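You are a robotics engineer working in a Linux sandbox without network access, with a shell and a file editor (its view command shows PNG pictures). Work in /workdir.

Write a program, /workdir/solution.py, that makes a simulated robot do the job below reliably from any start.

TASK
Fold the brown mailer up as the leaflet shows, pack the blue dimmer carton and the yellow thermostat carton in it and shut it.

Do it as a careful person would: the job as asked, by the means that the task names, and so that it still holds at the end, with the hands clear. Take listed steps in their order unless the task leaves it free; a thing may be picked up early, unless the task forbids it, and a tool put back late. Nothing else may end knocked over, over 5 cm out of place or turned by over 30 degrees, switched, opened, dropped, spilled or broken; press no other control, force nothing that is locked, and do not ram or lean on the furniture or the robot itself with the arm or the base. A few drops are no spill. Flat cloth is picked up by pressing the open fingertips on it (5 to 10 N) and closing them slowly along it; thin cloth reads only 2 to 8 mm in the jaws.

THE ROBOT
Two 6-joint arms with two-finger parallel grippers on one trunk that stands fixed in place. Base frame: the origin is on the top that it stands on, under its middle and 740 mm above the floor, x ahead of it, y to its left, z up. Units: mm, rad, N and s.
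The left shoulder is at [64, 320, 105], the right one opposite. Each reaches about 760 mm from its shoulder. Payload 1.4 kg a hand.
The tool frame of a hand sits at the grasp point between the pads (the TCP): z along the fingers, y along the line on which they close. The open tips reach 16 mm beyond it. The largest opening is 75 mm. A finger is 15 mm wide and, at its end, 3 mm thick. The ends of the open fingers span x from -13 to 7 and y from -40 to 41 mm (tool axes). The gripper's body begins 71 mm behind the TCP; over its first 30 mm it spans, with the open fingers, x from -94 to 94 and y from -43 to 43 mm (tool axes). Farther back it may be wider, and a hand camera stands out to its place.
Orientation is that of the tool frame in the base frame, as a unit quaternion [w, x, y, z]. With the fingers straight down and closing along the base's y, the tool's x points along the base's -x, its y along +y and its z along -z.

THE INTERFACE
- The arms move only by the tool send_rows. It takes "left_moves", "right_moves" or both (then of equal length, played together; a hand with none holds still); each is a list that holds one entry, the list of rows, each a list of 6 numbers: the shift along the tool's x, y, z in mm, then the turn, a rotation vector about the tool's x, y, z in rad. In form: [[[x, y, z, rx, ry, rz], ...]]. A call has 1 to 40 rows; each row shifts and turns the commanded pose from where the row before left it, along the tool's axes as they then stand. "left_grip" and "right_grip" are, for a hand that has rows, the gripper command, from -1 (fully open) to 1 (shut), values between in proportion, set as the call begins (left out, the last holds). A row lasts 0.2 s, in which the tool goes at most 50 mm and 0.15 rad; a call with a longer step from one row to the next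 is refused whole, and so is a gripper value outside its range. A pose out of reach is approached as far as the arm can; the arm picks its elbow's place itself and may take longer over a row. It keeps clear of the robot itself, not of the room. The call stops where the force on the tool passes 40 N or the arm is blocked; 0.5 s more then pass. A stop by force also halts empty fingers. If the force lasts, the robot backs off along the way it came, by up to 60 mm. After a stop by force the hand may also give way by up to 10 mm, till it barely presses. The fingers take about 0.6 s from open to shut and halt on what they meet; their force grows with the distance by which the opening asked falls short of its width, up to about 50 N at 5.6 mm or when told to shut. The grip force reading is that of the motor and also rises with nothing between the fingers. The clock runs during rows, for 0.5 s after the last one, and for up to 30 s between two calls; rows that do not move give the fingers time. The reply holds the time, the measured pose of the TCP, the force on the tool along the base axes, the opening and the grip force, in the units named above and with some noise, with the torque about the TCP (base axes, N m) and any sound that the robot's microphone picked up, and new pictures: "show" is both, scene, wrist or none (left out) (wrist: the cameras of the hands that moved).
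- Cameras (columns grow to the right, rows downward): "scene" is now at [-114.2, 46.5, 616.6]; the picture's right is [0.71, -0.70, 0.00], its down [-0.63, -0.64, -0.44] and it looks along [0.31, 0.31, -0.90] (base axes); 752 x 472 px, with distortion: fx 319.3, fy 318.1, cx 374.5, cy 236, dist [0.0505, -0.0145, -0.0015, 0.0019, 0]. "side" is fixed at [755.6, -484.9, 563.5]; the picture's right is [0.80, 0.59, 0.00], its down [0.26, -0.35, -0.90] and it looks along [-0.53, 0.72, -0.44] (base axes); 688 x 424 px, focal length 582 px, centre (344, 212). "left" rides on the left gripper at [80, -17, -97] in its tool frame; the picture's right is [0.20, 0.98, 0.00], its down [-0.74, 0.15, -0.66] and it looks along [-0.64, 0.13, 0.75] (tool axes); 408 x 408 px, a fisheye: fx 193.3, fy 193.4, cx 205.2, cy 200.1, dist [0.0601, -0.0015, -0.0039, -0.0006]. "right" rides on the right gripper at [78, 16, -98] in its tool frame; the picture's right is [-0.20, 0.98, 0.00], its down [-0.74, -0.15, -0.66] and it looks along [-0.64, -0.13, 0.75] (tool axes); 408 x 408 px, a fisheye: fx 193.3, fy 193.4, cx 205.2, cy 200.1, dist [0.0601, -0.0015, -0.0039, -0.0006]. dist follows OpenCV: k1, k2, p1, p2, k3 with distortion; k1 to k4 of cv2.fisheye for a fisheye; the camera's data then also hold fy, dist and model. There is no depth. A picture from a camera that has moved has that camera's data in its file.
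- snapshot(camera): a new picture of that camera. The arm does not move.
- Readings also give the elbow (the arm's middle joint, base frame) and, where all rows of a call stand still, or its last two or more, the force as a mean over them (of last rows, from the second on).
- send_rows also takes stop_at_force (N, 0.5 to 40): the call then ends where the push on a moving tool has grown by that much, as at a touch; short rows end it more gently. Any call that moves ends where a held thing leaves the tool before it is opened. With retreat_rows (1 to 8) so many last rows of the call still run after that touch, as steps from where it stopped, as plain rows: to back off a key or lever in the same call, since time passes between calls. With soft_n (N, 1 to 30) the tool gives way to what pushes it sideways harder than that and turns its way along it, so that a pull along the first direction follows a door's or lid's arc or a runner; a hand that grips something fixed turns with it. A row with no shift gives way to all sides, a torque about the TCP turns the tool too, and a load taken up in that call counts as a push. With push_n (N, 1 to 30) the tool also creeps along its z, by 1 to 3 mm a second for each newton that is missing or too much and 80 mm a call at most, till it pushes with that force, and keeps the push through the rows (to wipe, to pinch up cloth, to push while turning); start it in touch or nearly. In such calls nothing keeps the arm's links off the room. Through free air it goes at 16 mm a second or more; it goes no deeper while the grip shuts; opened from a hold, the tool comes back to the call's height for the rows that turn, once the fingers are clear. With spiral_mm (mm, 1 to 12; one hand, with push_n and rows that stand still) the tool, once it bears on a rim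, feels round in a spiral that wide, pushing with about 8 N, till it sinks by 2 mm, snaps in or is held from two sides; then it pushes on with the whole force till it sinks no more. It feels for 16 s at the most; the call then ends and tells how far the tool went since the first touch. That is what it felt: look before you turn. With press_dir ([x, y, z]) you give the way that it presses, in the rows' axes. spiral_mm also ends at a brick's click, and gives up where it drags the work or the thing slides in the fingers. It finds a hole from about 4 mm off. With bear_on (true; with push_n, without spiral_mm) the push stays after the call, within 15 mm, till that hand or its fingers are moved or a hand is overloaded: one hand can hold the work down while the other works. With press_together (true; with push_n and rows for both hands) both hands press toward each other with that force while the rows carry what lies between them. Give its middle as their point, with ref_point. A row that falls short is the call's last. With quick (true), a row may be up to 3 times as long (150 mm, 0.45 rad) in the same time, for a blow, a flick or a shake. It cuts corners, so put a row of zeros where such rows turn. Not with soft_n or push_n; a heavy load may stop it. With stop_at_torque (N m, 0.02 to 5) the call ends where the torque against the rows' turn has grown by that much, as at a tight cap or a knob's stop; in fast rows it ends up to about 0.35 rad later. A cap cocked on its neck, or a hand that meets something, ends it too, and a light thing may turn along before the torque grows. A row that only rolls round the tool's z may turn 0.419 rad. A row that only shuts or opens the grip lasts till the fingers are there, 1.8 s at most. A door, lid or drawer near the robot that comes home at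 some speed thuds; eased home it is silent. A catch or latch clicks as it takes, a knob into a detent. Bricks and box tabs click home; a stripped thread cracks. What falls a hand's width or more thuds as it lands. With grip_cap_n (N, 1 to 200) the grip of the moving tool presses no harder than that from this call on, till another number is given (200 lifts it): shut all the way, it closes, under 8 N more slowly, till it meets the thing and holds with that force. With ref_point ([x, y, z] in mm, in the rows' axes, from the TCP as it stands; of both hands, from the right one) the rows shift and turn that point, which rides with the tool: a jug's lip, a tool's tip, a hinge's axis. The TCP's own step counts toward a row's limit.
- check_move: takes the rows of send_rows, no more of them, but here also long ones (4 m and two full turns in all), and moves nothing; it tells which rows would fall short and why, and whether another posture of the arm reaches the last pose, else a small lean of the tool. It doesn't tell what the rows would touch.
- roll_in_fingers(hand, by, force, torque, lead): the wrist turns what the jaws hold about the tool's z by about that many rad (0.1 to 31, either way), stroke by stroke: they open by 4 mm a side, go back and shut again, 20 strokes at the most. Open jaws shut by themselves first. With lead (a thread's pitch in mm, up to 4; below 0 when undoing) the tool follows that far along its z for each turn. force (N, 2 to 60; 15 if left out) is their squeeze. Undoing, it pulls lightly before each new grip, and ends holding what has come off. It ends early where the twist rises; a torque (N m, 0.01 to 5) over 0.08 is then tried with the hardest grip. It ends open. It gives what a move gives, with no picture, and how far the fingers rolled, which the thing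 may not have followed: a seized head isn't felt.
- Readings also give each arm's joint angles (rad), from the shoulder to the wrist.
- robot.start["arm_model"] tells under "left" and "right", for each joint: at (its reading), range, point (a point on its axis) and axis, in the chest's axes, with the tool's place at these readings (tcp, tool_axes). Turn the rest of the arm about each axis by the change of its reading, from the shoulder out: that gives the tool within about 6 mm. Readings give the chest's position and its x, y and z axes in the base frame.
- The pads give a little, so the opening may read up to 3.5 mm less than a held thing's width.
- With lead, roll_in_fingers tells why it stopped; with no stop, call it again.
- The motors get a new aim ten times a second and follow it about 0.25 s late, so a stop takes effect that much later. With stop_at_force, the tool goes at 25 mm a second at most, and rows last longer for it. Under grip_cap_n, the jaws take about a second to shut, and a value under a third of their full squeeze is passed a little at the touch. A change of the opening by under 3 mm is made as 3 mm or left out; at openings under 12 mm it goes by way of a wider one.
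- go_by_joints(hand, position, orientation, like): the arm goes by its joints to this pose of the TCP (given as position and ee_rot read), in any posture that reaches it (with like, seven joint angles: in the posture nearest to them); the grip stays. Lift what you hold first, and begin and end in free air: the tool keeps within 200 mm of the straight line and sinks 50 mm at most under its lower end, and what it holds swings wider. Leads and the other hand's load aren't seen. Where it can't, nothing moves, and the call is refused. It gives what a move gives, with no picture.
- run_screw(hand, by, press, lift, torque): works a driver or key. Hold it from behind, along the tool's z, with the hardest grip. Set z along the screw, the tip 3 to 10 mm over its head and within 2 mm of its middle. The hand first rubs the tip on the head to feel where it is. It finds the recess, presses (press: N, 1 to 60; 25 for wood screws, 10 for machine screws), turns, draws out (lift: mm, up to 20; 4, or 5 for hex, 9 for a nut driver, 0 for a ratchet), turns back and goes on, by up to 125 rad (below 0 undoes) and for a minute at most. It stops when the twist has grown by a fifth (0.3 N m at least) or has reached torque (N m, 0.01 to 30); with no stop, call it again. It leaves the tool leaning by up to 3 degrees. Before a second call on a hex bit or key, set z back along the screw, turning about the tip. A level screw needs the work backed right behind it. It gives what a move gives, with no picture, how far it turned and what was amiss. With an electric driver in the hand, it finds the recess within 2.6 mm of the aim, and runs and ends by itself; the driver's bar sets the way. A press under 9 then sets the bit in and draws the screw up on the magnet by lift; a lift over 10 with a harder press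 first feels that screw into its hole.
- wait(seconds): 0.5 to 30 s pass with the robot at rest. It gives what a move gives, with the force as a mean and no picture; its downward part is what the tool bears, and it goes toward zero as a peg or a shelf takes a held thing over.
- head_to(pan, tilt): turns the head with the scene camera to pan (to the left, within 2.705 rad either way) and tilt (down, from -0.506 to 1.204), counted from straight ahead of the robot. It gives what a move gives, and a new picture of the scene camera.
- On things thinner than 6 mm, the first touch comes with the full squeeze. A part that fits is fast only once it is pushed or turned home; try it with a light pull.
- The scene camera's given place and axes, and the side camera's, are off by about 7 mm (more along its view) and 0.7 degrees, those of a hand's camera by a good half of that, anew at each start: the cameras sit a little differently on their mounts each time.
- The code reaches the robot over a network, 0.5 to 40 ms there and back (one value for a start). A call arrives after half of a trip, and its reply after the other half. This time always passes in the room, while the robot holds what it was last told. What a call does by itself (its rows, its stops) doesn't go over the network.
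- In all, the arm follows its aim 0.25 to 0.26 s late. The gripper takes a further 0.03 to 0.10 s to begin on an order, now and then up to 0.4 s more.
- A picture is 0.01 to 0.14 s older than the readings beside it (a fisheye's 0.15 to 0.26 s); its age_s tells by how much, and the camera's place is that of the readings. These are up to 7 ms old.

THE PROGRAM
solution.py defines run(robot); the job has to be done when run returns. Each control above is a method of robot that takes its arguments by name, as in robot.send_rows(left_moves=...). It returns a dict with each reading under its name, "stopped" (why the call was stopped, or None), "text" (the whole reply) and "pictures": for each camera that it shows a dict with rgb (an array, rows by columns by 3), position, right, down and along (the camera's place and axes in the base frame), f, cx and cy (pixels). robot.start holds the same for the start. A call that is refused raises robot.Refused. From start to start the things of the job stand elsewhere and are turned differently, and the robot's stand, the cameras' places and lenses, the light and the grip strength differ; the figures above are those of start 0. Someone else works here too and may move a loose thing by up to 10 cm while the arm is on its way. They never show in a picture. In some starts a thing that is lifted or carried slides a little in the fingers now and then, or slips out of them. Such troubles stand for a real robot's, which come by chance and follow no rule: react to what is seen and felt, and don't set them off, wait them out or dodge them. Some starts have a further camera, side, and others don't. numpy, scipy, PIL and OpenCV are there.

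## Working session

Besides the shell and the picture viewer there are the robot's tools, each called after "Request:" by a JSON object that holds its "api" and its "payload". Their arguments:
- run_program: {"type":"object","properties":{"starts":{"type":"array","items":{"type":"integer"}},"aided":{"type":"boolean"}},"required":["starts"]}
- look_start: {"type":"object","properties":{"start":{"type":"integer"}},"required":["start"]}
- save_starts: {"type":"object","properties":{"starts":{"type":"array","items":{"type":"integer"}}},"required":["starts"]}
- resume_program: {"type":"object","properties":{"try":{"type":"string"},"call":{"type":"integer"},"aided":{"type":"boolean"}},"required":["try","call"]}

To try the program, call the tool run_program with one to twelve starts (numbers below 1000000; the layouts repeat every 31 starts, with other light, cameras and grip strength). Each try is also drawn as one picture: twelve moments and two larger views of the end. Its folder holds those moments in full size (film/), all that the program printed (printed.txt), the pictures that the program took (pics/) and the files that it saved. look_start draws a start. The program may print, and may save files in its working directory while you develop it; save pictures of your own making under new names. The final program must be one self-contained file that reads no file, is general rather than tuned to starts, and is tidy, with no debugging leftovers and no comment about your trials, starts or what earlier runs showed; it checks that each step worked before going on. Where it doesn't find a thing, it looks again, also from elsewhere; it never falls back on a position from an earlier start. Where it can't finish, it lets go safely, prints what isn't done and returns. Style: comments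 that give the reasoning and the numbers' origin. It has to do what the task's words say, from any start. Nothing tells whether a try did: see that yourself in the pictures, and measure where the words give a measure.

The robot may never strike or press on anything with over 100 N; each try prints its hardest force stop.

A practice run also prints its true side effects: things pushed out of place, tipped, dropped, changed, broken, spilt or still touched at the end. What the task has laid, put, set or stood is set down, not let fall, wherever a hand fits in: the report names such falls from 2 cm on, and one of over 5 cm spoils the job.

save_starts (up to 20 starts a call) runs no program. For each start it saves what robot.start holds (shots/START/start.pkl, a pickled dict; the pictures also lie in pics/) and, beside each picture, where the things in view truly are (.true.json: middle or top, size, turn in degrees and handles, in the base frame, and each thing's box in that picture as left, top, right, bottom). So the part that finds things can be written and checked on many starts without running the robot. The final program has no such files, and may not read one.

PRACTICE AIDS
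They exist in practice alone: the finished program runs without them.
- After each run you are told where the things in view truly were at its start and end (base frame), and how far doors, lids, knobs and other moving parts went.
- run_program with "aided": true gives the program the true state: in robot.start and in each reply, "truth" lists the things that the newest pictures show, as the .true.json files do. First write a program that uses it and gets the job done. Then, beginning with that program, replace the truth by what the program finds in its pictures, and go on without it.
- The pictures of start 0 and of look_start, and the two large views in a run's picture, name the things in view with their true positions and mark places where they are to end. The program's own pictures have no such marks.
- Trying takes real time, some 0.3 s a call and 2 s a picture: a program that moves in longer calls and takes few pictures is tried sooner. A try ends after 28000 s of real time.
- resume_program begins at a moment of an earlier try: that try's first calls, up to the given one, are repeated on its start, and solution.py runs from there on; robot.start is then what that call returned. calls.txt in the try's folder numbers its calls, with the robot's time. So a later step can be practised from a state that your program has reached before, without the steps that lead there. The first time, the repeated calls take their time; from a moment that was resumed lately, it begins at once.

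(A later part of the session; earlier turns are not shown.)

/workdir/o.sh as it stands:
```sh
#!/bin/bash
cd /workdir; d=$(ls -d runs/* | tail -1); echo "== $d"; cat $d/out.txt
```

```bash
cd /workdir; ./o.sh | sed -E 's/ (l|r)(be|fe|iw|ow|wt)=[0-9]+//g' | cut -c1-230
```

```text
== runs/069_start8
534 twisted: l [-123.3   41.2  117.7] e[ 0.4 -2.2 -2. ] F[ 0.4 -0.6  0. ] w36 r [ 51.9  20.5 172.5] e[-5.2 -0.8 16.6] F[ 0.5 -1.1  4.7] w2 | M[328.0, -6.0] -86.0 t0 bw=90 llw=90 l=11 rlw=103 tf=96
STATE 538
542 tuck 3 54: l [-126.3   38.9  117.9] e[ 0.4 -2.  -1.8] F[ 0.6 -1.1 -0.1] w36 r [  1.3  38.3 188.8] e[-6.6  9.2  2.4] F[0.  2.7 2.3] w0 | M[324.0, -7.0] -89.0 t0 bw=91 llw=90 l=8 rlw=103 tf=50
545 tuck 16 60: l [-126.2   41.9  118. ] e[ 0.4 -2.  -1.7] F[ 0.6 -0.3 -0.3] w36 r [  3.6   9.4 175. ] e[-10.4  12.2  12.2] F[0.5 2.4 5.3] w0 | M[321.0, -7.0] -89.0 t0 bw=91 fw=90 llw=90 l=25 rlw=103 tf=50
548 tuck 30 63: l [-141.6   57.   118. ] e[ 0.8 -2.1 -1.7] F[ 1.1  0.3 -0.1] w36 r [  4.7  21.  144. ] e[-7.   6.7  1.4] F[-1.4  2.4  2.5] w0 | M[282.0, -11.0] -99.0 t0 bw=91 llw=90 l=30 rlw=103 tf=50
551 tuck 42 66: l [-142.1   56.8  118. ] e[ 0.7 -2.  -1.7] F[ 1.7 -0.3 -0.3] w36 r [  8.5  10.3 130. ] e[-8.4  8.2  6. ] F[-0.2  1.8  2.4] w0 | M[280.0, -10.0] -100.0 t0 bw=91 fw=90 llw=89 l=41 rlw=103 tf=50
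554 tuck 50 70: l [-142.6   57.4  118. ] e[ 0.7 -2.  -1.7] F[ 0.7 -0.6 -0.3] w36 r [  9.8   8.8 119.4] e[-8.8  9.4  7.3] F[-0.7 -0.5  2.7] w0 | M[277.0, -9.0] -101.0 t0 bw=91 fw=90 llw=89 l=49 rlw=103 tf=50
558 held: l [-29.   47.6  80.1] e[0.7 2.7 4.5] F[-0.5 -2.3 -0.3] w0 r [  9.4   8.4 119.1] e[-9.   8.1  7. ] F[-1.   1.2  2.4] w0 | M[276.0, -9.0] -101.0 t0 bw=91 fw=90 llw=89 l=49 rlw=103 tf=50
561 tuck 51 84: l [-28.   47.8  80.2] e[0.7 2.7 4.6] F[-1.2 -1.1  0.6] w0 r [ 13.2  10.3 111. ] e[-6.4  5.3  3.8] F[1.2 1.  2.5] w0 | M[276.0, -8.0] -101.0 t0 bw=91 fw=90 llw=89 l=53 rlw=103 tf=50
564 tuck 53 99: l [-28.8  47.2  80.1] e[0.7 2.6 4.5] F[-0.4 -0.4 -0.7] w0 r [ 13.9  18.4 103.4] e[-3.4  3.7 -1.6] F[1.3 1.9 1.2] w0 | M[276.0, -8.0] -102.0 t0 bw=91 fw=90 llw=89 l=57 rlw=103 tf=50
567 tuck 55 114: l [-27.8  47.4  80.1] e[0.7 2.6 4.5] F[-1.  -1.6 -0.8] w0 r [  7.4  29.8 109.5] e[-4.1  1.4 -0.3] F[-0.2 -0.5  3.1] w0 | M[276.0, -7.0] -102.0 t0 bw=91 fw=90 llw=89 l=53 rlw=103 tf=50
570 lid 60: l [-24.9  55.5  70. ] e[ 6.4 16.2 12.3] F[1.3 3.8 2.9] w0 r [  6.2  34.3 102.3] e[-2.9  1.7 -1. ] F[ 1.7 -1.1  3.9] w0 | M[269.0, -4.0] -100.0 t0 bw=91 fw=90 llw=89 l=55 rlw=103 tf=50
573 lid 66: l [-25.1  57.1  67.8] e[13.1 28.5 25.1] F[0.9 5.2 6.9] w0 r [  6.2  34.2 102.3] e[-2.9  1.6 -1. ] F[ 1.5 -0.1  2.7] w0 | M[269.0, -4.0] -100.0 t0 bw=91 fw=90 llw=89 l=55 rlw=103 tf=50
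576 lid 74: l [-25.6  62.8  62.7] e[17.9 36.5 33.5] F[ 0.2  5.8 10.9] w0 r [  7.3  35.8 102.3] e[-2.7  2.  -1. ] F[-1.1  0.3 -0.3] w0 | M[268.0, -3.0] -100.0 t0 bw=91 fw=90 llw=89 l=55 rlw=103 tf=50
579 left: l [-92.1 105.6  38.3] e[5.7 7.6 9.1] F[1.  1.9 1.2] w0 r [ 19.4  29.9 117.9] e[-6.1  2.4 -2.1] F[-2.1  1.7  1.1] w0 | M[184.0, -38.0] -103.0 t0 bw=91 fw=90 llw=89 l=46 rlw=103 tf=50
582 down: l [-108.1  100.4    7.2] e[ 1.8 -1.7  2.9] F[-0.9 -1.9  0.1] w0 r [ 19.4  29.9 117.9] e[-6.1  2.4 -2.1] F[-2.1  0.4  1.2] w0 | M[184.0, -38.0] -103.0 t0 bw=91 fw=90 llw=89 l=46 rlw=103 tf=50
585 up: l [-69.  138.3 111.3] e[ 0.7 -2.6 -4. ] F[1.6 8.2 1.4] w0 r [ 19.5  29.8 117.8] e[-6.1  2.3 -2.2] F[-1.5  1.   0.3] w0 | M[184.0, -38.0] -103.0 t0 bw=91 fw=90 llw=89 l=46 rlw=103 tf=50
588 pressed: l [-93.5  66.9  21.2] e[ 2.5 -0.7  4.3] F[0.2 0.4 0.9] w0 r [ 17.5  34.7 117.7] e[-5.9  2.5 -2.3] F[-2.1  0.4  0.6] w0 | M[178.0, -40.0] -101.0 t0 bw=91 llw=89 l=45 rlw=103 tf=50
591 done: l [-58.2  97.5 112.5] e[-0.7 -2.3 -3.7] F[-0.1 -0.4 -1.4] w0 r [ 17.5  34.6 117.7] e[-5.9  2.4 -2.3] F[-1.4  1.3  1.6] w0 | M[178.0, -40.0] -101.0 t0 bw=91 fw=90 llw=89 l=45 rlw=103 tf=50
596 end: l [-440.2  -34.1  111. ] e[-0.5 -0.5  1. ] F[ 1.3  0.2 -0.3] w75 r [343.1 123.6 108.5] e[-2.5  4.5 -1.5] F[-0.7 -0.  -0.7] w75 | M[179.0, -38.0] -101.0 t0 bw=91 llw=89 l=32 rlw=103
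STATE 597
calls 597 t 766.8 cpu 1
```

```bash
cd /workdir; cat dev/sheet.py; cat dev/common.py; ls runs/069_start8/pics | head -40; CROP=200,60,620,400 python3 dev/sheet.py L side 1 999 300 1800
```

```text
# contact sheet of a run's pictures: sheet.py run cam1,cam2 [first last] [scale] [cols]
import sys,glob,cv2,numpy as np,os
run=sys.argv[1]
if run=='L': run=sorted(glob.glob('runs/*'),key=lambda d:int(os.path.basename(d).split('_')[0]))[-1]
elif not run.startswith('runs'): run=glob.glob('runs/%03d_*'%int(run))[0]
cams=sys.argv[2].split(',');a,b=(int(sys.argv[3]),int(sys.argv[4])) if len(sys.argv)>3 else (1,9999)
Hh=int(sys.argv[5]) if len(sys.argv)>5 else 300; Wd=int(sys.argv[6]) if len(sys.argv)>6 else 1500
fs=[f for f in sorted(glob.glob(run+'/pics/*.png')) if os.path.basename(f)[:-4].split('_')[1] in cams and a<=int(os.path.basename(f).split('_')[0])<=b]
if cams==['film']: fs=sorted(glob.glob(run+'/film/*.png'))[a:b+1]
rows=[[]];w=0
for f in fs:
    im=cv2.imread(f)
    if 'CROP' in os.environ and im.shape[1]>500:
        x0,y0,x1,y1=map(int,os.environ['CROP'].split(','));im=im[y0:y1,x0:x1]
    im=(255*(im/255.)**.8).astype(np.uint8)
    im=cv2.resize(im,(im.shape[1]*Hh//im.shape[0],Hh),interpolation=cv2.INTER_AREA if Hh<im.shape[0] else cv2.INTER_CUBIC);cv2.putText(im,os.path.basename(f)[:-4],(3,14),0,.5,(0,255,255),1)
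    if w+im.shape[1]>Wd: rows.append([]);w=0
    rows[-1].append(im);w+=im.shape[1]
rows=[np.hstack(r) for r in rows if r];W=max(r.shape[1] for r in rows)
cv2.imwrite('tmp/s.png',np.vstack([np.pad(r,((0,0),(0,W-r.shape[1]),(0,0))) for r in rows]));print(len(fs))
def parks(b): return {a:(vec(230,-a.side*400,110),tool(10,-a.side*30,180)) for a in b.arms}
def park(b,*arms):
    for a in arms or b.arms: b.travel(a,parks(b)[a],75)
def survey_poses(arm,pose,count):
    mid=placed(pose,[0,30,0]); out=[]
    for dx,dy,z,tilt,turn,cam in [(50,0,100,10,0,0),(20,70,70,30,-50,40),(80,-50,80,25,70,70),(60,60,100,15,60,-10),(0,-40,60,35,-20,20),(90,10,60,20,-80,80)][:count]:
        p=vec(np.clip(mid[0],200,260)+dx,arm.side*np.clip(arm.side*mid[1]+dy,-260,80),z)
        az=np.arctan2(*(p-arm.shoulder)[1::-1])/RAD
        for extra in range(0,60,10):
            T=tool(tilt+extra/2,az+arm.side*turn*(1-extra/60),180+arm.side*cam*(1-extra/60))
            if arm.solve((p,T))[1]>.1: out.append((p,T)); break
    return out
def prepare(r,goal):
    b=r.body=Body(r); L,R=b.arms
    park(b)
    S=Survey(b); S.poses.append(r.pose())
    def scene(): return View(b.take(r.head_to(pan=0.,tilt=1.15))['pictures']['scene'])
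    def rp(): P(L.offset/([RAD]*6+[1]*3),R.offset/([RAD]*6+[1]*3),S.head_shift,(S.poses[-1]-r.pose())*[1,1,1/RAD])
    P('scene',S.add(scene()))
    for a in b.arms:
        P(a.name,S.survey(a,survey_poses(a,S.poses[-1],3))); park(b,a); rp()
    for k in range(7):
        m=r.pose(); turn=wrap(goal[2]-m[2]); d=np.linalg.norm(placed(goal,PIVOT)-placed(m,PIVOT))
        if abs(turn)<4*RAD and d<15: break
        for u in (1,.7,.5,.35,.25):
            sub=between(m,goal,u); pl=plan_stroke(b,m,sub,lambda p:p[0]<380)
            if pl: break
        stroke(b,pl); scene(); P('stroke',u,sub*[1,1,1/RAD],r.pose()*[1,1,1/RAD],[(rot_z(-m[2])@(p[0][0]-placed(m,[0,0,0]))).round() for p in pl.values()],L.offset[8].round(1),R.offset[8].round(1))
    park(b)
    v=scene(); S.poses.append(r.pose()); P('scene',S.add(v))
    for a in b.arms:
        P(a.name,S.survey(a,survey_poses(a,S.poses[-1],3))); park(b,a); rp()
    return b,S
def dump(r,b,S=None):
    st=dict(n=r.n,M=r.M,arms=[(a.offset,a.mount,a.command) for a in b.arms],head=S.head_shift if S else getattr(b,'head_shift',None),m=S.poses[-1] if S else b.m)
    pickle.dump(st,open(f'state{r.n}.pkl','wb')); P('STATE',r.n)
def restore(r):
    st=pickle.loads(STATE); s=dict(r.start); s['pictures']={h:dict(rgb=np.zeros((9,9,3),np.uint8),dist=[0]*5,f=1,cx=0,cy=0,right=[1,0,0],down=[0,1,0],along=[0,0,1],position=[0,0,0]) for h in('left','right')}
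    r.start=s; b=r.body=Body(r); r.n=st['n']; r.M=st['M']; b.head_shift=st['head']; b.m=st['m']
    for a,(o,m,c) in zip(b.arms,st['arms']): a.offset,a.mount,a.command=o,m,c
    return b

def at(m,point,tilt,toward,camera):
    return placed(m,point), rot_z(m[2])@tool(tilt,toward,camera)
def lower(pose,width):
    """pose whose lower fingertip (middle of its end) is at pose's point"""
    p,R=pose; y=R[:,1]*np.sign(R[2,1]); return p+y*(width/2+1.5)-R[:,0]*1,R
def shots(b,*cams):
    for c in cams: b.robot.snapshot(camera=c)
def pit(pose,a): return pose[0],pose[1]@rot([0,-a*RAD,0])
def _note(b,tag,*cams):
    r=b.robot; shots(b,'scene',*(cams or getattr(b,'cams',()))); r.rep(tag,*[a for a in b.arms if a.name[0] in getattr(b,'who','lr')])
Body.note=_note
if 'Rehearsal' in globals(): Rehearsal.note=lambda *a:None
def goto(b,goal,tol=8):
    r=b.robot
    for k in range(7):
        m=r.pose(); turn=wrap(goal[2]-m[2]); d=np.linalg.norm(placed(goal,PIVOT)-placed(m,PIVOT))
        if abs(turn)<3*RAD and d<tol: break
        for u in (1.15,.7,.5,.35,.25):
            sub=between(m,goal,u); pl=plan_stroke(b,m,sub,lambda p:p[0]<360)
            if pl: break
        stroke(b,pl); park(b); shots(b,'scene'); P('stroke',u,sub*[1,1,1/RAD],r.pose()*[1,1,1/RAD])
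        if not hasattr(r._r,'snapshot') or type(r._r).__name__=='Fake': break
    b.m=r.pose()

def truth_angles(r):
    out={}
    for n,v in r.T.items():
        if 'now' not in v: continue
        w=n.split(); sd={'right':'+','left':'-'}.get(w[0],''); k=' '.join(w[1:] if sd else w)
        k={'front wall':'front','back wall':'back','tuck flap':'tuck','outer wall':'outer','wall top':'top','inner wall':'inner','lid wing':'wing'}.get(k,k)
        out[k+sd]=v['now']
    return out
def see(b):
    r=b.robot; shots(b,'scene'); b.M.pose=r.pose(); b.M.angles.update(truth_angles(r)); b.m=r.pose()
def resume(r):
    b=restore(r); b.M=Mailer(b.m); b.things=[b.M]; b.cams=['side']; see(b); return b
def _mark(b):
    r=b.robot
    if type(r._r).__name__!='Fake': see(b)
    dump(r,b)
Body.mark=_mark
Rehearsal.mark=lambda *a:None
599_scene.json
599_scene.png
600_scene.json
600_scene.png
605_scene.json
605_scene.png
606_side.json
606_side.png
610_scene.json
610_scene.png
613_scene.json
613_scene.png
614_side.json
614_side.png
616_scene.json
616_scene.png
617_side.json
617_side.png
619_scene.json
619_scene.png
620_side.json
620_side.png
622_scene.json
622_scene.png
623_side.json
623_side.png
625_scene.json
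625_scene.png
626_side.json
626_side.png
629_scene.json
629_scene.png
630_side.json
630_side.png
632_scene.json
632_scene.png
633_side.json
633_side.png
635_scene.json
635_scene.png
19
```

View /workdir/tmp/s.png

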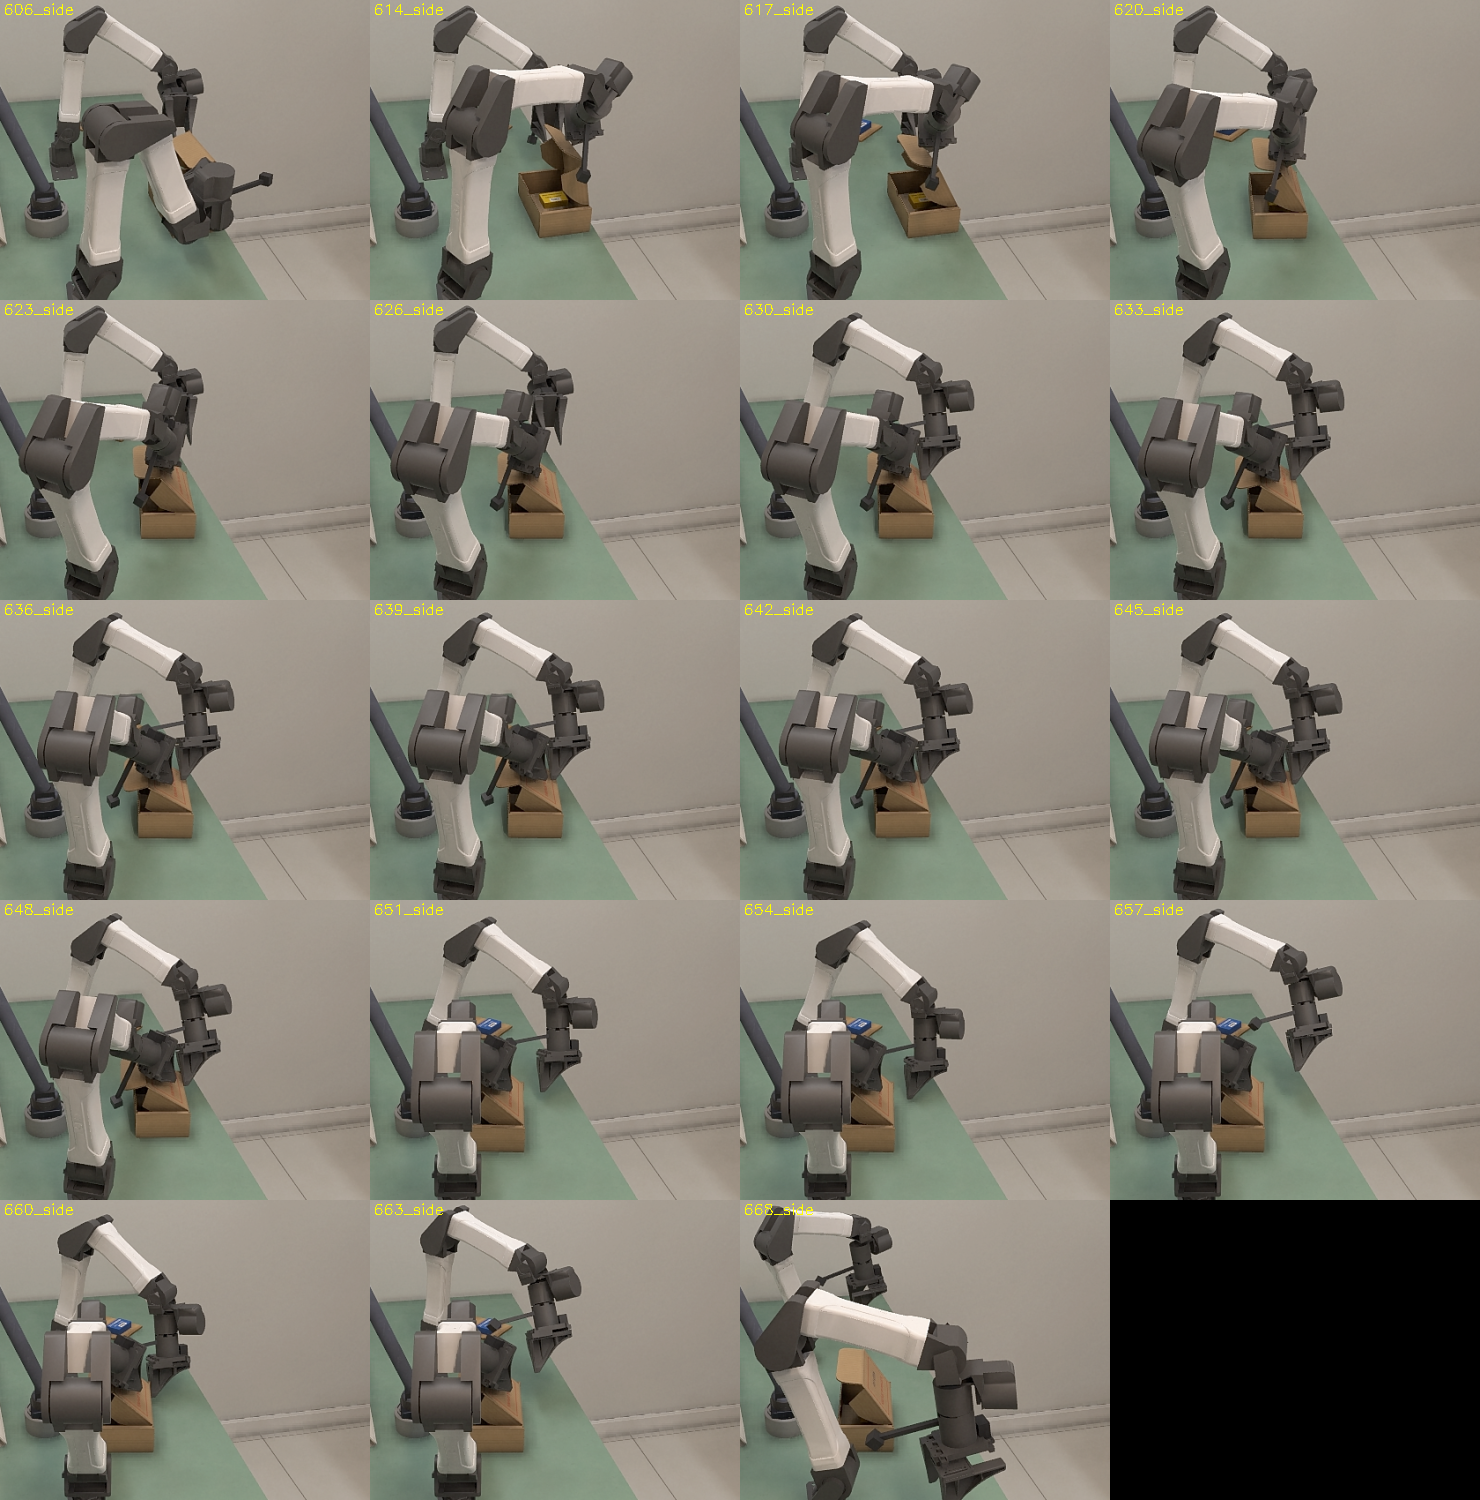

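```bash
cd /workdir; CROP=310,190,470,330 python3 dev/sheet.py L side 614 648 380 1800; cp tmp/s.png tmp/s1.png; python3 dev/sheet.py L scene 613 648 300 1950
```

```text
12
12
```

View /workdir/tmp/s1.png

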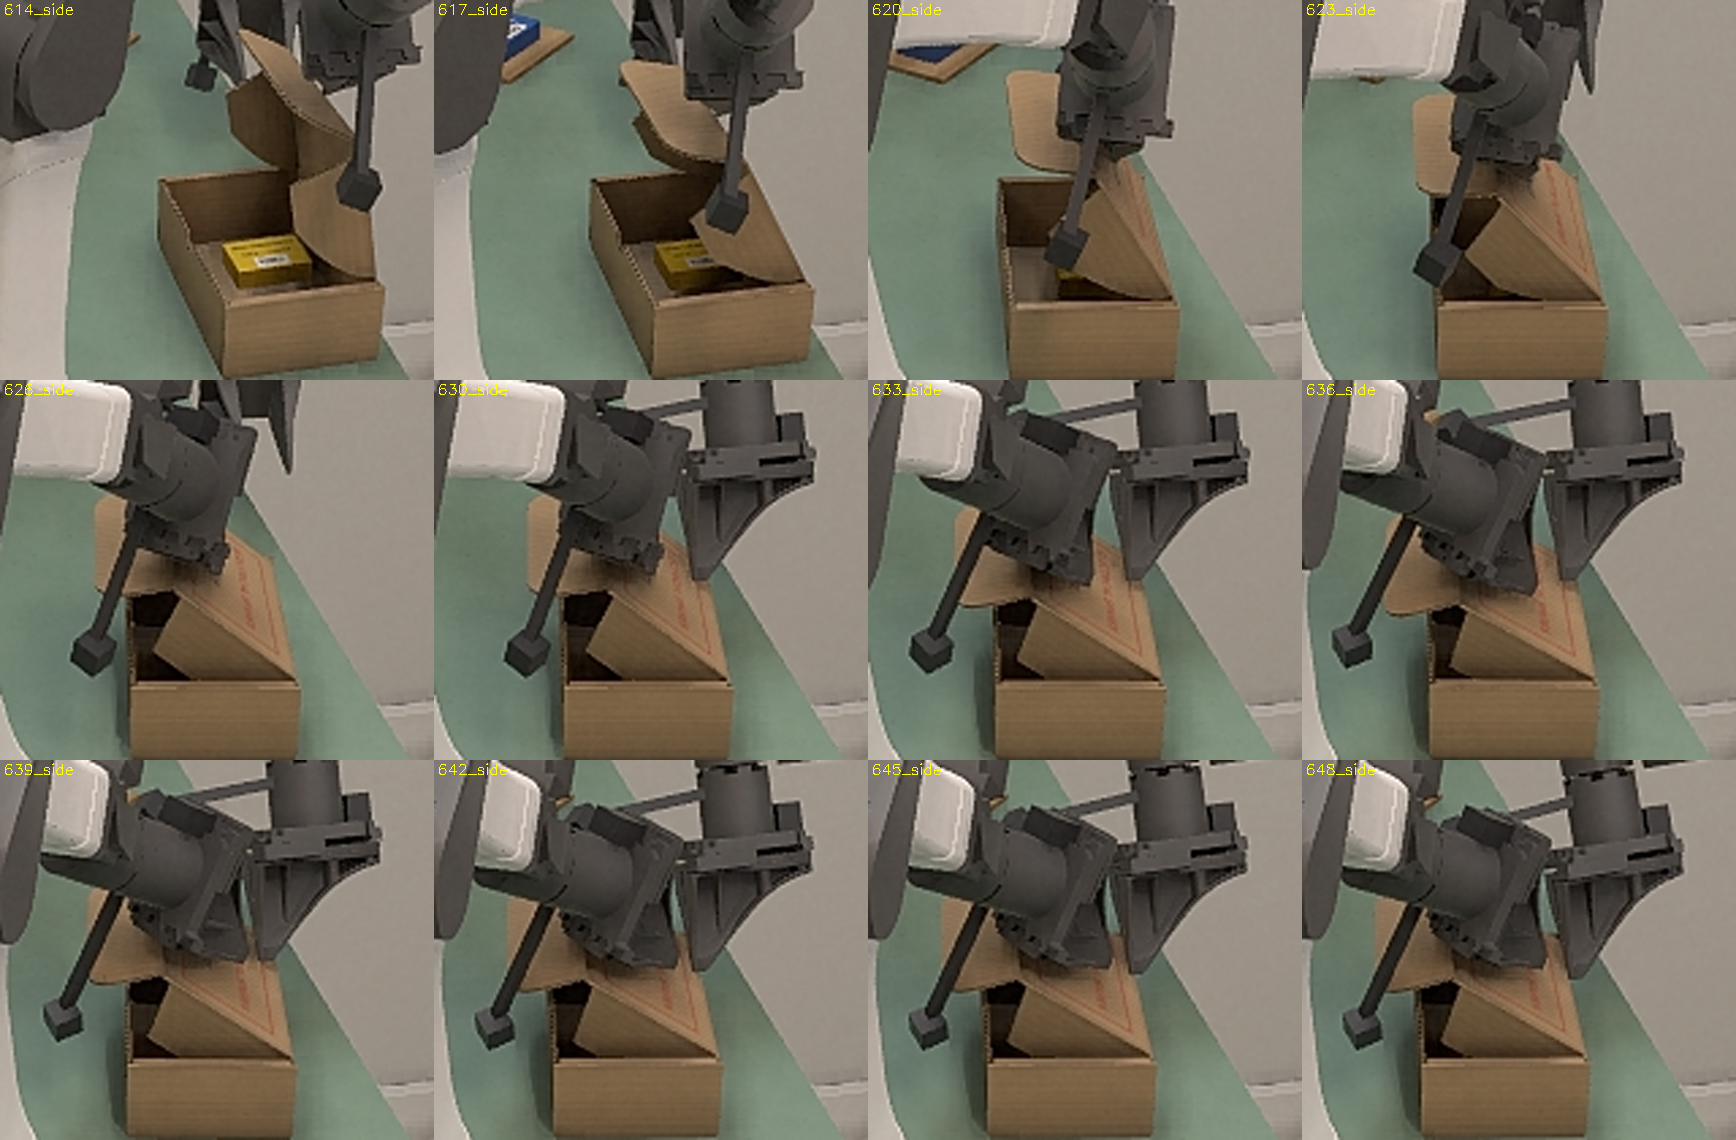

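View /workdir/tmp/s.png

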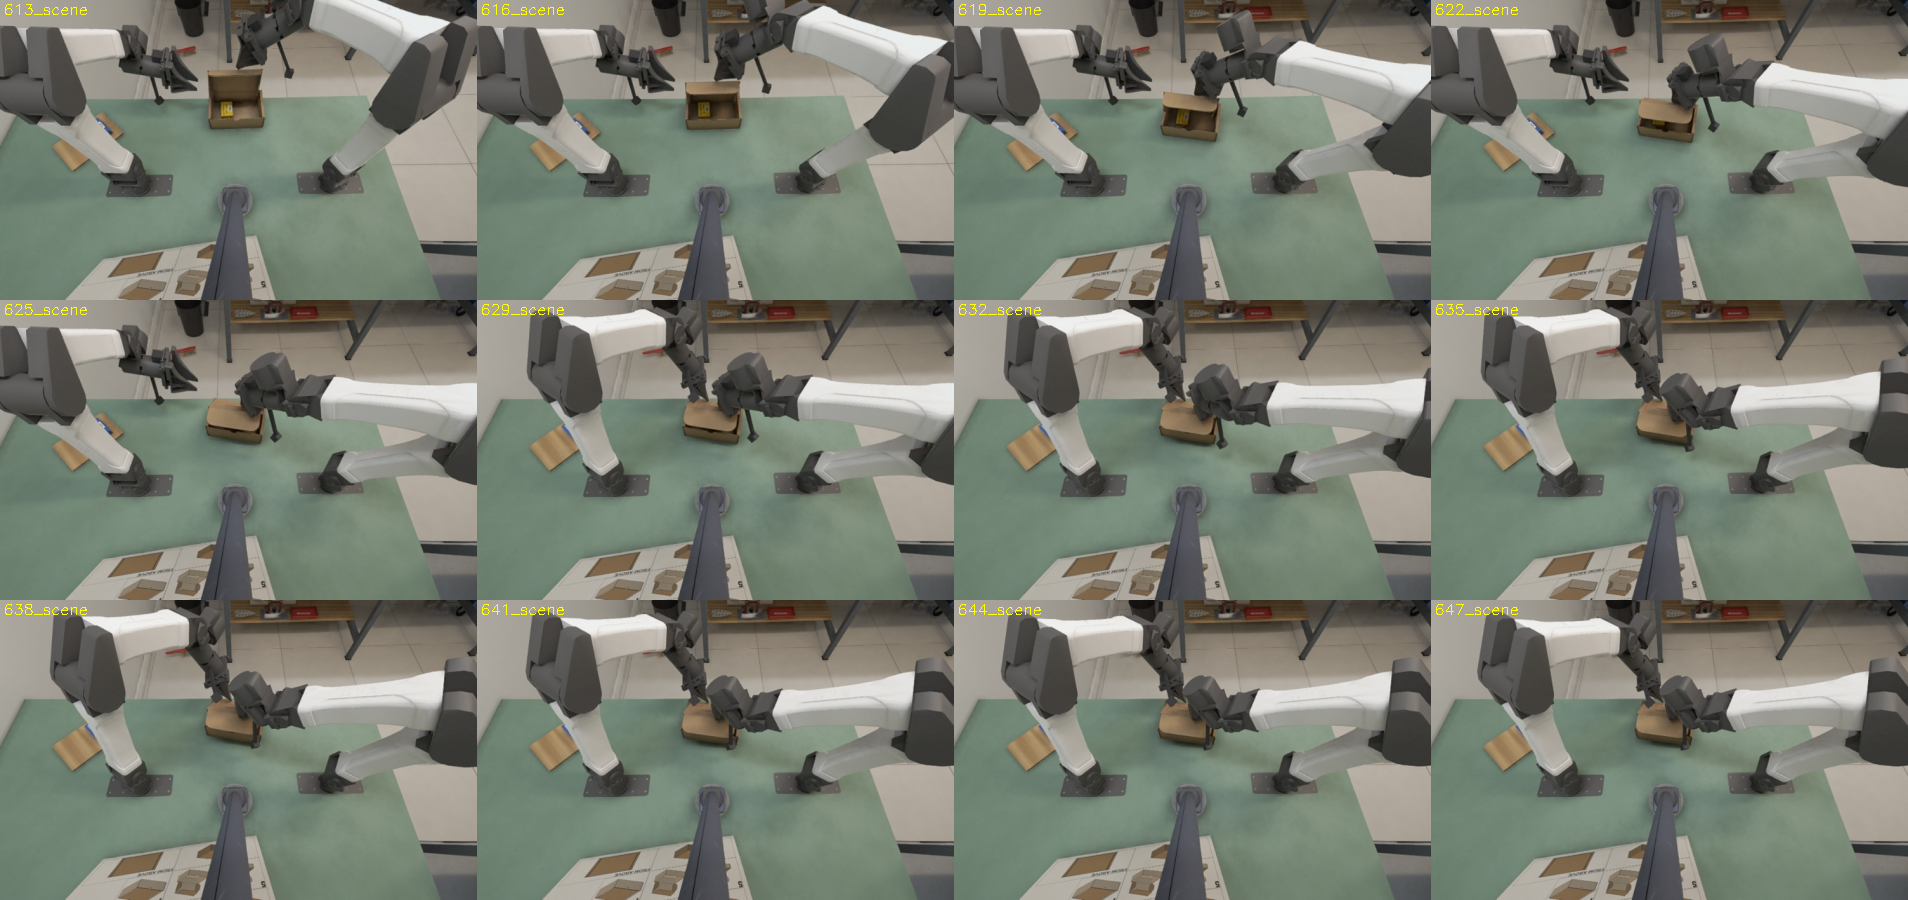

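```bash
cd /workdir; cat src/b2_model.py; cat src/c_arm.py
```

```text
# ------------------------------------------------------------------ the hinged mailer

def mirrored(half):
    return half + [(-x, y) for x, y in half[::-1]]


def panel_table():
    """name: (parent, a point of the crease, direction away from it, outline), all on the flat blank.
    Side panels are named with + or - for their side."""
    ear = [(90, 63), (145, 64.5), (145, 103.5), (119.5, 117.3), (90, 119.5)]
    table = {'floor': (None, (0, 0), (0, 1), mirrored([(93.3, -59), (93.3, 59)])),
             'front': ('floor', (0, -59), (0, -1), mirrored([(90, -121.3), (90, -59)])),
             'back': ('floor', (0, 59), (0, 1), mirrored([(90, 59), (90, 122)])),
             'lid': ('back', (0, 122), (0, 1), mirrored([(82.2, 122), (82.2, 236.2)])),
             'tuck': ('lid', (0, 236.2), (0, 1), mirrored([(77, 236.2), (77, 270), (74, 281), (66, 289), (55, 291.5)]))}
    for s, side in ((1, '+'), (-1, '-')):
        for name, parent, x, outline in (
                ('front ear', 'front', 90, [(x, -y) for x, y in ear]), ('back ear', 'back', 90, ear),
                ('outer', 'floor', 93.3, [(93.3, -60), (156.3, -60), (156.3, 60), (93.3, 60)]),
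                ('top', 'outer' + side, 156.3, [(156.3, -58), (163.1, -56), (163.1, 56), (156.3, 58)]),
                ('inner', 'top' + side, 163.1, [(163.1, -56), (223, -53), (223, 53), (163.1, 56)]),
                ('wing', 'lid', 82.2, [(82.2, 124), (100, 129), (116, 143.5), (128, 160), (135.5, 173), (135.5, 208),
                                       (82.2, 227.3)])):
            table[name + side] = (parent, (s * x, 0), (s, 0), [(s * x, y) for x, y in outline])
    return table


PANELS = panel_table()
MID = 1.5                                # the creases lie in the middle of the card


def panel_frames(angles):
    """For each panel the turn and shift that take its flat points to mailer axes; angles in degrees."""
    frames = {None: (np.eye(3), np.zeros(3))}
    for name, (parent, point, away, _) in PANELS.items():
        (R, t), point = frames[parent], vec(*point, MID)
        fold = rot(vec(away[1], -away[0], 0) * angles.get(name, 0) * RAD)
        frames[name] = (R @ fold, t + R @ (point - fold @ point))
    return frames


def on_panel(angles, name, x, y, z=MID):
    R, t = panel_frames(angles)[name]
    return R @ vec(x, y, z) + t


def panel_cloud(outline, spacing=14):
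    """Points all over a flat panel."""
    corners = np.array(outline, np.float32)
    (x0, y0), (x1, y1) = corners.min(0), corners.max(0)
    grid = [(x, y) for x in np.linspace(x0, x1, int((x1 - x0) / spacing) + 2)
            for y in np.linspace(y0, y1, int((y1 - y0) / spacing) + 2)]
    return np.array([(x, y, MID) for x, y in grid if cv2.pointPolygonTest(corners, (float(x), float(y)), True) > -4])


CLOUDS = {name: panel_cloud(panel[3]) for name, panel in PANELS.items()}


class Mailer:
    """What is known of the mailer: its pose (x, y, yaw) and its creases' angles in degrees."""

    def __init__(self, pose, angles=None):
        self.pose, self.angles = np.array(pose, float), dict(angles or {})

    def cloud(self):
        frames = panel_frames(self.angles)
        return placed(self.pose, np.vstack([points @ frames[name][0].T + frames[name][1] for name, points in CLOUDS.items()]))

# ------------------------------------------------------------------ moving

class Arm:
    """One arm. A `pose` is (fingertip middle, tool axes) as they truly lie in the base frame."""

    def __init__(self, name, start):
        self.name, self.side = name, 1 if name == 'right' else -1
        self.shoulder = vec(60, -300 * self.side, 105)
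        self.offset = np.zeros(9)              # true less read: six joint angles, the shoulder's place
        self.read(start)
        self.command = self.reading
        view = View(start['pictures'][name])
        p, R = self.reading
        self.given_mount = self.mount = (R.T @ view.R, R.T @ (view.t - p))

    def read(self, reply):
        if self.name + '_position' in reply:
            self.reading = (vec(*reply[self.name + '_position']), from_quat(reply[self.name + '_ee_rot']))
            self.force = vec(*reply.get(self.name + '_mean force', reply[self.name + '_wrist_force']))
            self.opening = reply[self.name + '_gripper_width']

    def joints(self, read=None):
        return inverse(*(read or self.reading), self.shoulder)[0]

    def true_tcp(self, q, offset):
        return forward(q + offset[:6], self.shoulder + offset[6:])

    def pose_at(self, q):
        p, R = self.true_tcp(q, self.offset)
        return p + R @ TIP, R

    def pose(self):
        return self.pose_at(self.joints())

    def aim(self):
        return self.pose_at(self.joints(self.command))

    def solve(self, pose):
        """The joint readings that put the hand at a pose, and their room (rad) to the limits;
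        200 mm between the hand and the robot's body count as one radian."""
        p, R = pose[0] - pose[1] @ TIP, pose[1]
        q, stretch = inverse(p, R, self.shoulder + self.offset[6:])
        q = q - self.offset[:6]
        return q, min(stretch, self.joint_room(q))

    def joint_room(self, q):
        return min((q - JOINT_LOW).min(), (JOINT_HIGH - q).min(), body_gap(q, self.shoulder) / 200)

    def balls(self, q=None, opening=None):
        q = self.joints() if q is None else q
        return arm_balls(q + self.offset[:6], self.shoulder + self.offset[6:], self.opening if opening is None else opening)

    def room(self, poses):
        return min(self.solve(pose)[1] for pose in poses)

    def loaded(self, pose, force):
        """The pose to command so that the fingertips, at `pose`, press with `force` (N). The joints are
        springs; across the fingers the hand gives 5 mm for each newton, far too much to leave out."""
        q = self.solve(pose)[0]
        tip = self.pose_at(q)[0]
        torque = np.array([(self.pose_at(q + e)[0] - tip) @ force for e in np.eye(6) * 1e-4]) / 1e-4
        bend = torque / JOINT_STIFFNESS
        # An arm that stays much over 100 mm behind its command counts as blocked.
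        return self.pose_at(q + bend * min(1, 85 / (np.linalg.norm(self.pose_at(q + bend)[0] - tip) + 1e-9)))

    def camera_at(self, q, offset):
        p, R = self.true_tcp(q, offset)
        return R @ self.mount[0], p + R @ self.mount[1]


def find_route(arm, first, last, opening, obstacles):
    """Joint angles that lead from first to last clear of the table and of the obstacles (balls), or None.
    The way keeps 20 mm from everything, but for its ends, which may lie nearer."""
    def clearance(q):
        balls = arm.balls(q, opening)
        return min(gap_between(balls, obstacles), (balls[:, 2] - balls[:, 3]).min() - 3), balls[0, :3]

    ends = [clearance(first), clearance(last)]

    def free(a, b):
        steps = np.linspace(0, 1, int(abs(b - a).max() / .05) + 3)[1:]
        for u in steps[np.argsort(abs(steps - .5))]:
            q = a + (b - a) * u
            gap, tip = clearance(q)
            need = min(20, *(least - 3 + .25 * np.linalg.norm(tip - end) for least, end in ends))
            if gap < need or arm.joint_room(q) < 0 or q[2] < .4:          # under 0.4 the elbow is about to straighten
                return False
        return True

    # Two trees grow from the ends, at random and ever wider, till they meet.
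    random, trees = np.random.default_rng(0), ([[first]], [[last]])
    if free(first, last):
        return [last]
    for k in range(400):
        own, other = trees[k % 2], trees[1 - k % 2]
        q = first + (last - first) * random.random() + random.normal(size=6) * min(.15 + k / 200, .7) * vec(1, 1, 1, 1, .6, .6)
        way = min(own, key=lambda way: abs(way[-1] - q).max())
        q = np.clip(way[-1] + (q - way[-1]) * min(1, .5 / abs(q - way[-1]).max()), JOINT_LOW + .05, JOINT_HIGH - .05)
        if free(way[-1], q):
            own.append(way + [q])
            for rest in sorted(other, key=lambda way: abs(way[-1] - q).max())[:2]:
                if free(q, rest[-1]):
                    way = (own[-1] + rest[::-1])[::1 - k % 2 * 2]
                    short = [first]
                    while len(way) > 1:
                        way = way[next((i for i in range(len(way) - 1, 1, -1) if free(way[0], way[i])), 1):]
                        short.append(way[0])
                    return short[1:]
    return None


class Body:
    """Both arms and the cameras. `things` are what they have to keep clear of; each gives a cloud() of points."""

    def __init__(self, robot):
        self.robot, self.things, self.clicks = robot, [], 0
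        self.left, self.right = self.arms = [Arm(name, robot.start) for name in ('left', 'right')]

    def take(self, reply):
        for arm in self.arms:
            arm.read(reply)
        self.clicks += (reply.get('heard') or '').count('click')
        return reply

    def other(self, arm):
        return self.left if arm is self.right else self.right

    def move(self, paths, step=25, rest=1, grip=None, **options):
        """Take each arm of `paths` straight through its poses, at `step` mm a row, then stand for `rest` rows."""
        paths = {arm: list(p) if isinstance(p, list) else [p] for arm, p in paths.items()}
        legs = max(1, *map(len, paths.values()))
        paths = {arm: ([arm.aim()] + p + (p[-1:] or [arm.aim()]) * legs) for arm, p in paths.items()}
        track = {arm: [] for arm in paths}
        for k in range(legs):
            n = max(max(np.linalg.norm(p[k + 1][0] - p[k][0]) / step,
                        np.linalg.norm(rotvec(p[k][1].T @ p[k + 1][1])) / .11) for p in paths.values())
            for arm, p in paths.items():
                (a, A), (b, B) = p[k], p[k + 1]
                for u in np.linspace(0, 1, max(1, int(np.ceil(n))) + 1)[1:]:
                    q, room = arm.solve((a + (b - a) * u, A @ rot(rotvec(A.T @ B) * u)))
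                    if room < .003:
                        raise Trouble(f'the {arm.name} hand cannot reach {b.round()}')
                    track[arm].append(q)
        self.send(track, rest, grip or {}, options)

    def travel(self, arm, pose, opening):
        """Take an arm through free air to a pose, round whatever is in the way. An opening of None keeps the grip."""
        q, (goal, room) = arm.joints(arm.command), arm.solve(pose)
        obstacles = np.vstack([self.other(arm).balls()] + [np.pad(thing.cloud(), ((0, 0), (0, 1))) for thing in self.things])
        route = room > .003 and find_route(arm, q, goal, max(opening or 0, arm.opening), obstacles)
        if not route:
            raise Trouble(f'the {arm.name} hand has no way to {pose[0].round()}')
        track = []
        for corner in route:
            fine = q + (corner - q) * np.linspace(0, 1, 9)[:, None]
            ends = [forward(angles, arm.shoulder) for angles in fine]
            rows = 8 * max(max(np.linalg.norm(b - a) / 30, np.linalg.norm(rotvec(A.T @ B)) / .12)
                           for (a, A), (b, B) in zip(ends, ends[1:]))
            track += list(q + (corner - q) * np.linspace(0, 1, int(rows) + 2)[1:, None])
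            q = corner
        self.send({arm: track}, 1, {} if opening is None else {arm: opening}, {})

    def send(self, track, rest, grip, options):
        for arm, width in grip.items():
            options[arm.name + '_grip'] = float(np.clip(1 - width / 37.5, -1, 1))
        track = {arm: [forward(q, arm.shoulder) for q in angles + angles[-1:] * rest] for arm, angles in track.items()}
        for first in range(0, len(next(iter(track.values()))), 40):
            for arm, poses in track.items():
                rows = []
                for p, R in poses[first:first + 40]:
                    p0, R0 = arm.command
                    rows.append(np.r_[R0.T @ (p - p0), rotvec(R0.T @ R)].round(6).tolist())
                    arm.command = (p, R)
                options[arm.name + '_moves'] = [rows]
            reply = self.take(self.robot.send_rows(**options))
            if reply['stopped'] or 'out of reach' in reply['text']:
                for arm in self.arms if reply['stopped'] else track:      # a stop unloads both arms
                    arm.command = arm.reading
                raise Trouble(reply['stopped'] or 'a hand fell short of its way')

    def holds(self, arm, least=.8):
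        """Shut jaws read 0 when they are empty, and 1.9 on one layer of card."""
        return arm.opening > least

    def where(self, arm, expected):
        return arm.pose()[0]

    def touch(self, poses):
        """Lower hands till they bear on what should lie right under them at `poses`, and correct the arms'
        heights by it: pictures fix the height only to 4 mm, more than the card is thick."""
        def lowered(by):
            return {arm: (p - by * UP, R) for arm, (p, R) in poses.items()}

        self.move(lowered(-8), step=12, rest=0)
        for depth in (10, 16):
            self.move(lowered(depth), step=5, rest=2)
            # A free hand rests within 2 mm of its aim; 4.5 mm above it, it presses with about 5 N.
            landed = [arm for arm in poses if arm.pose()[0][2] - arm.aim()[0][2] > 4.5]
            if len(landed) == len(poses):
                break
        for arm in landed:
            arm.offset[8] -= arm.pose()[0][2] - poses[arm][0][2]
        return landed

    def hand_view(self, arm):
        """A new picture of a hand's camera, placed by the calibrated arm."""
        view = View(self.robot.snapshot(camera=arm.name)['pictures'][arm.name])
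        view.R, view.t = arm.camera_at(arm.joints(), arm.offset)
        return view
```

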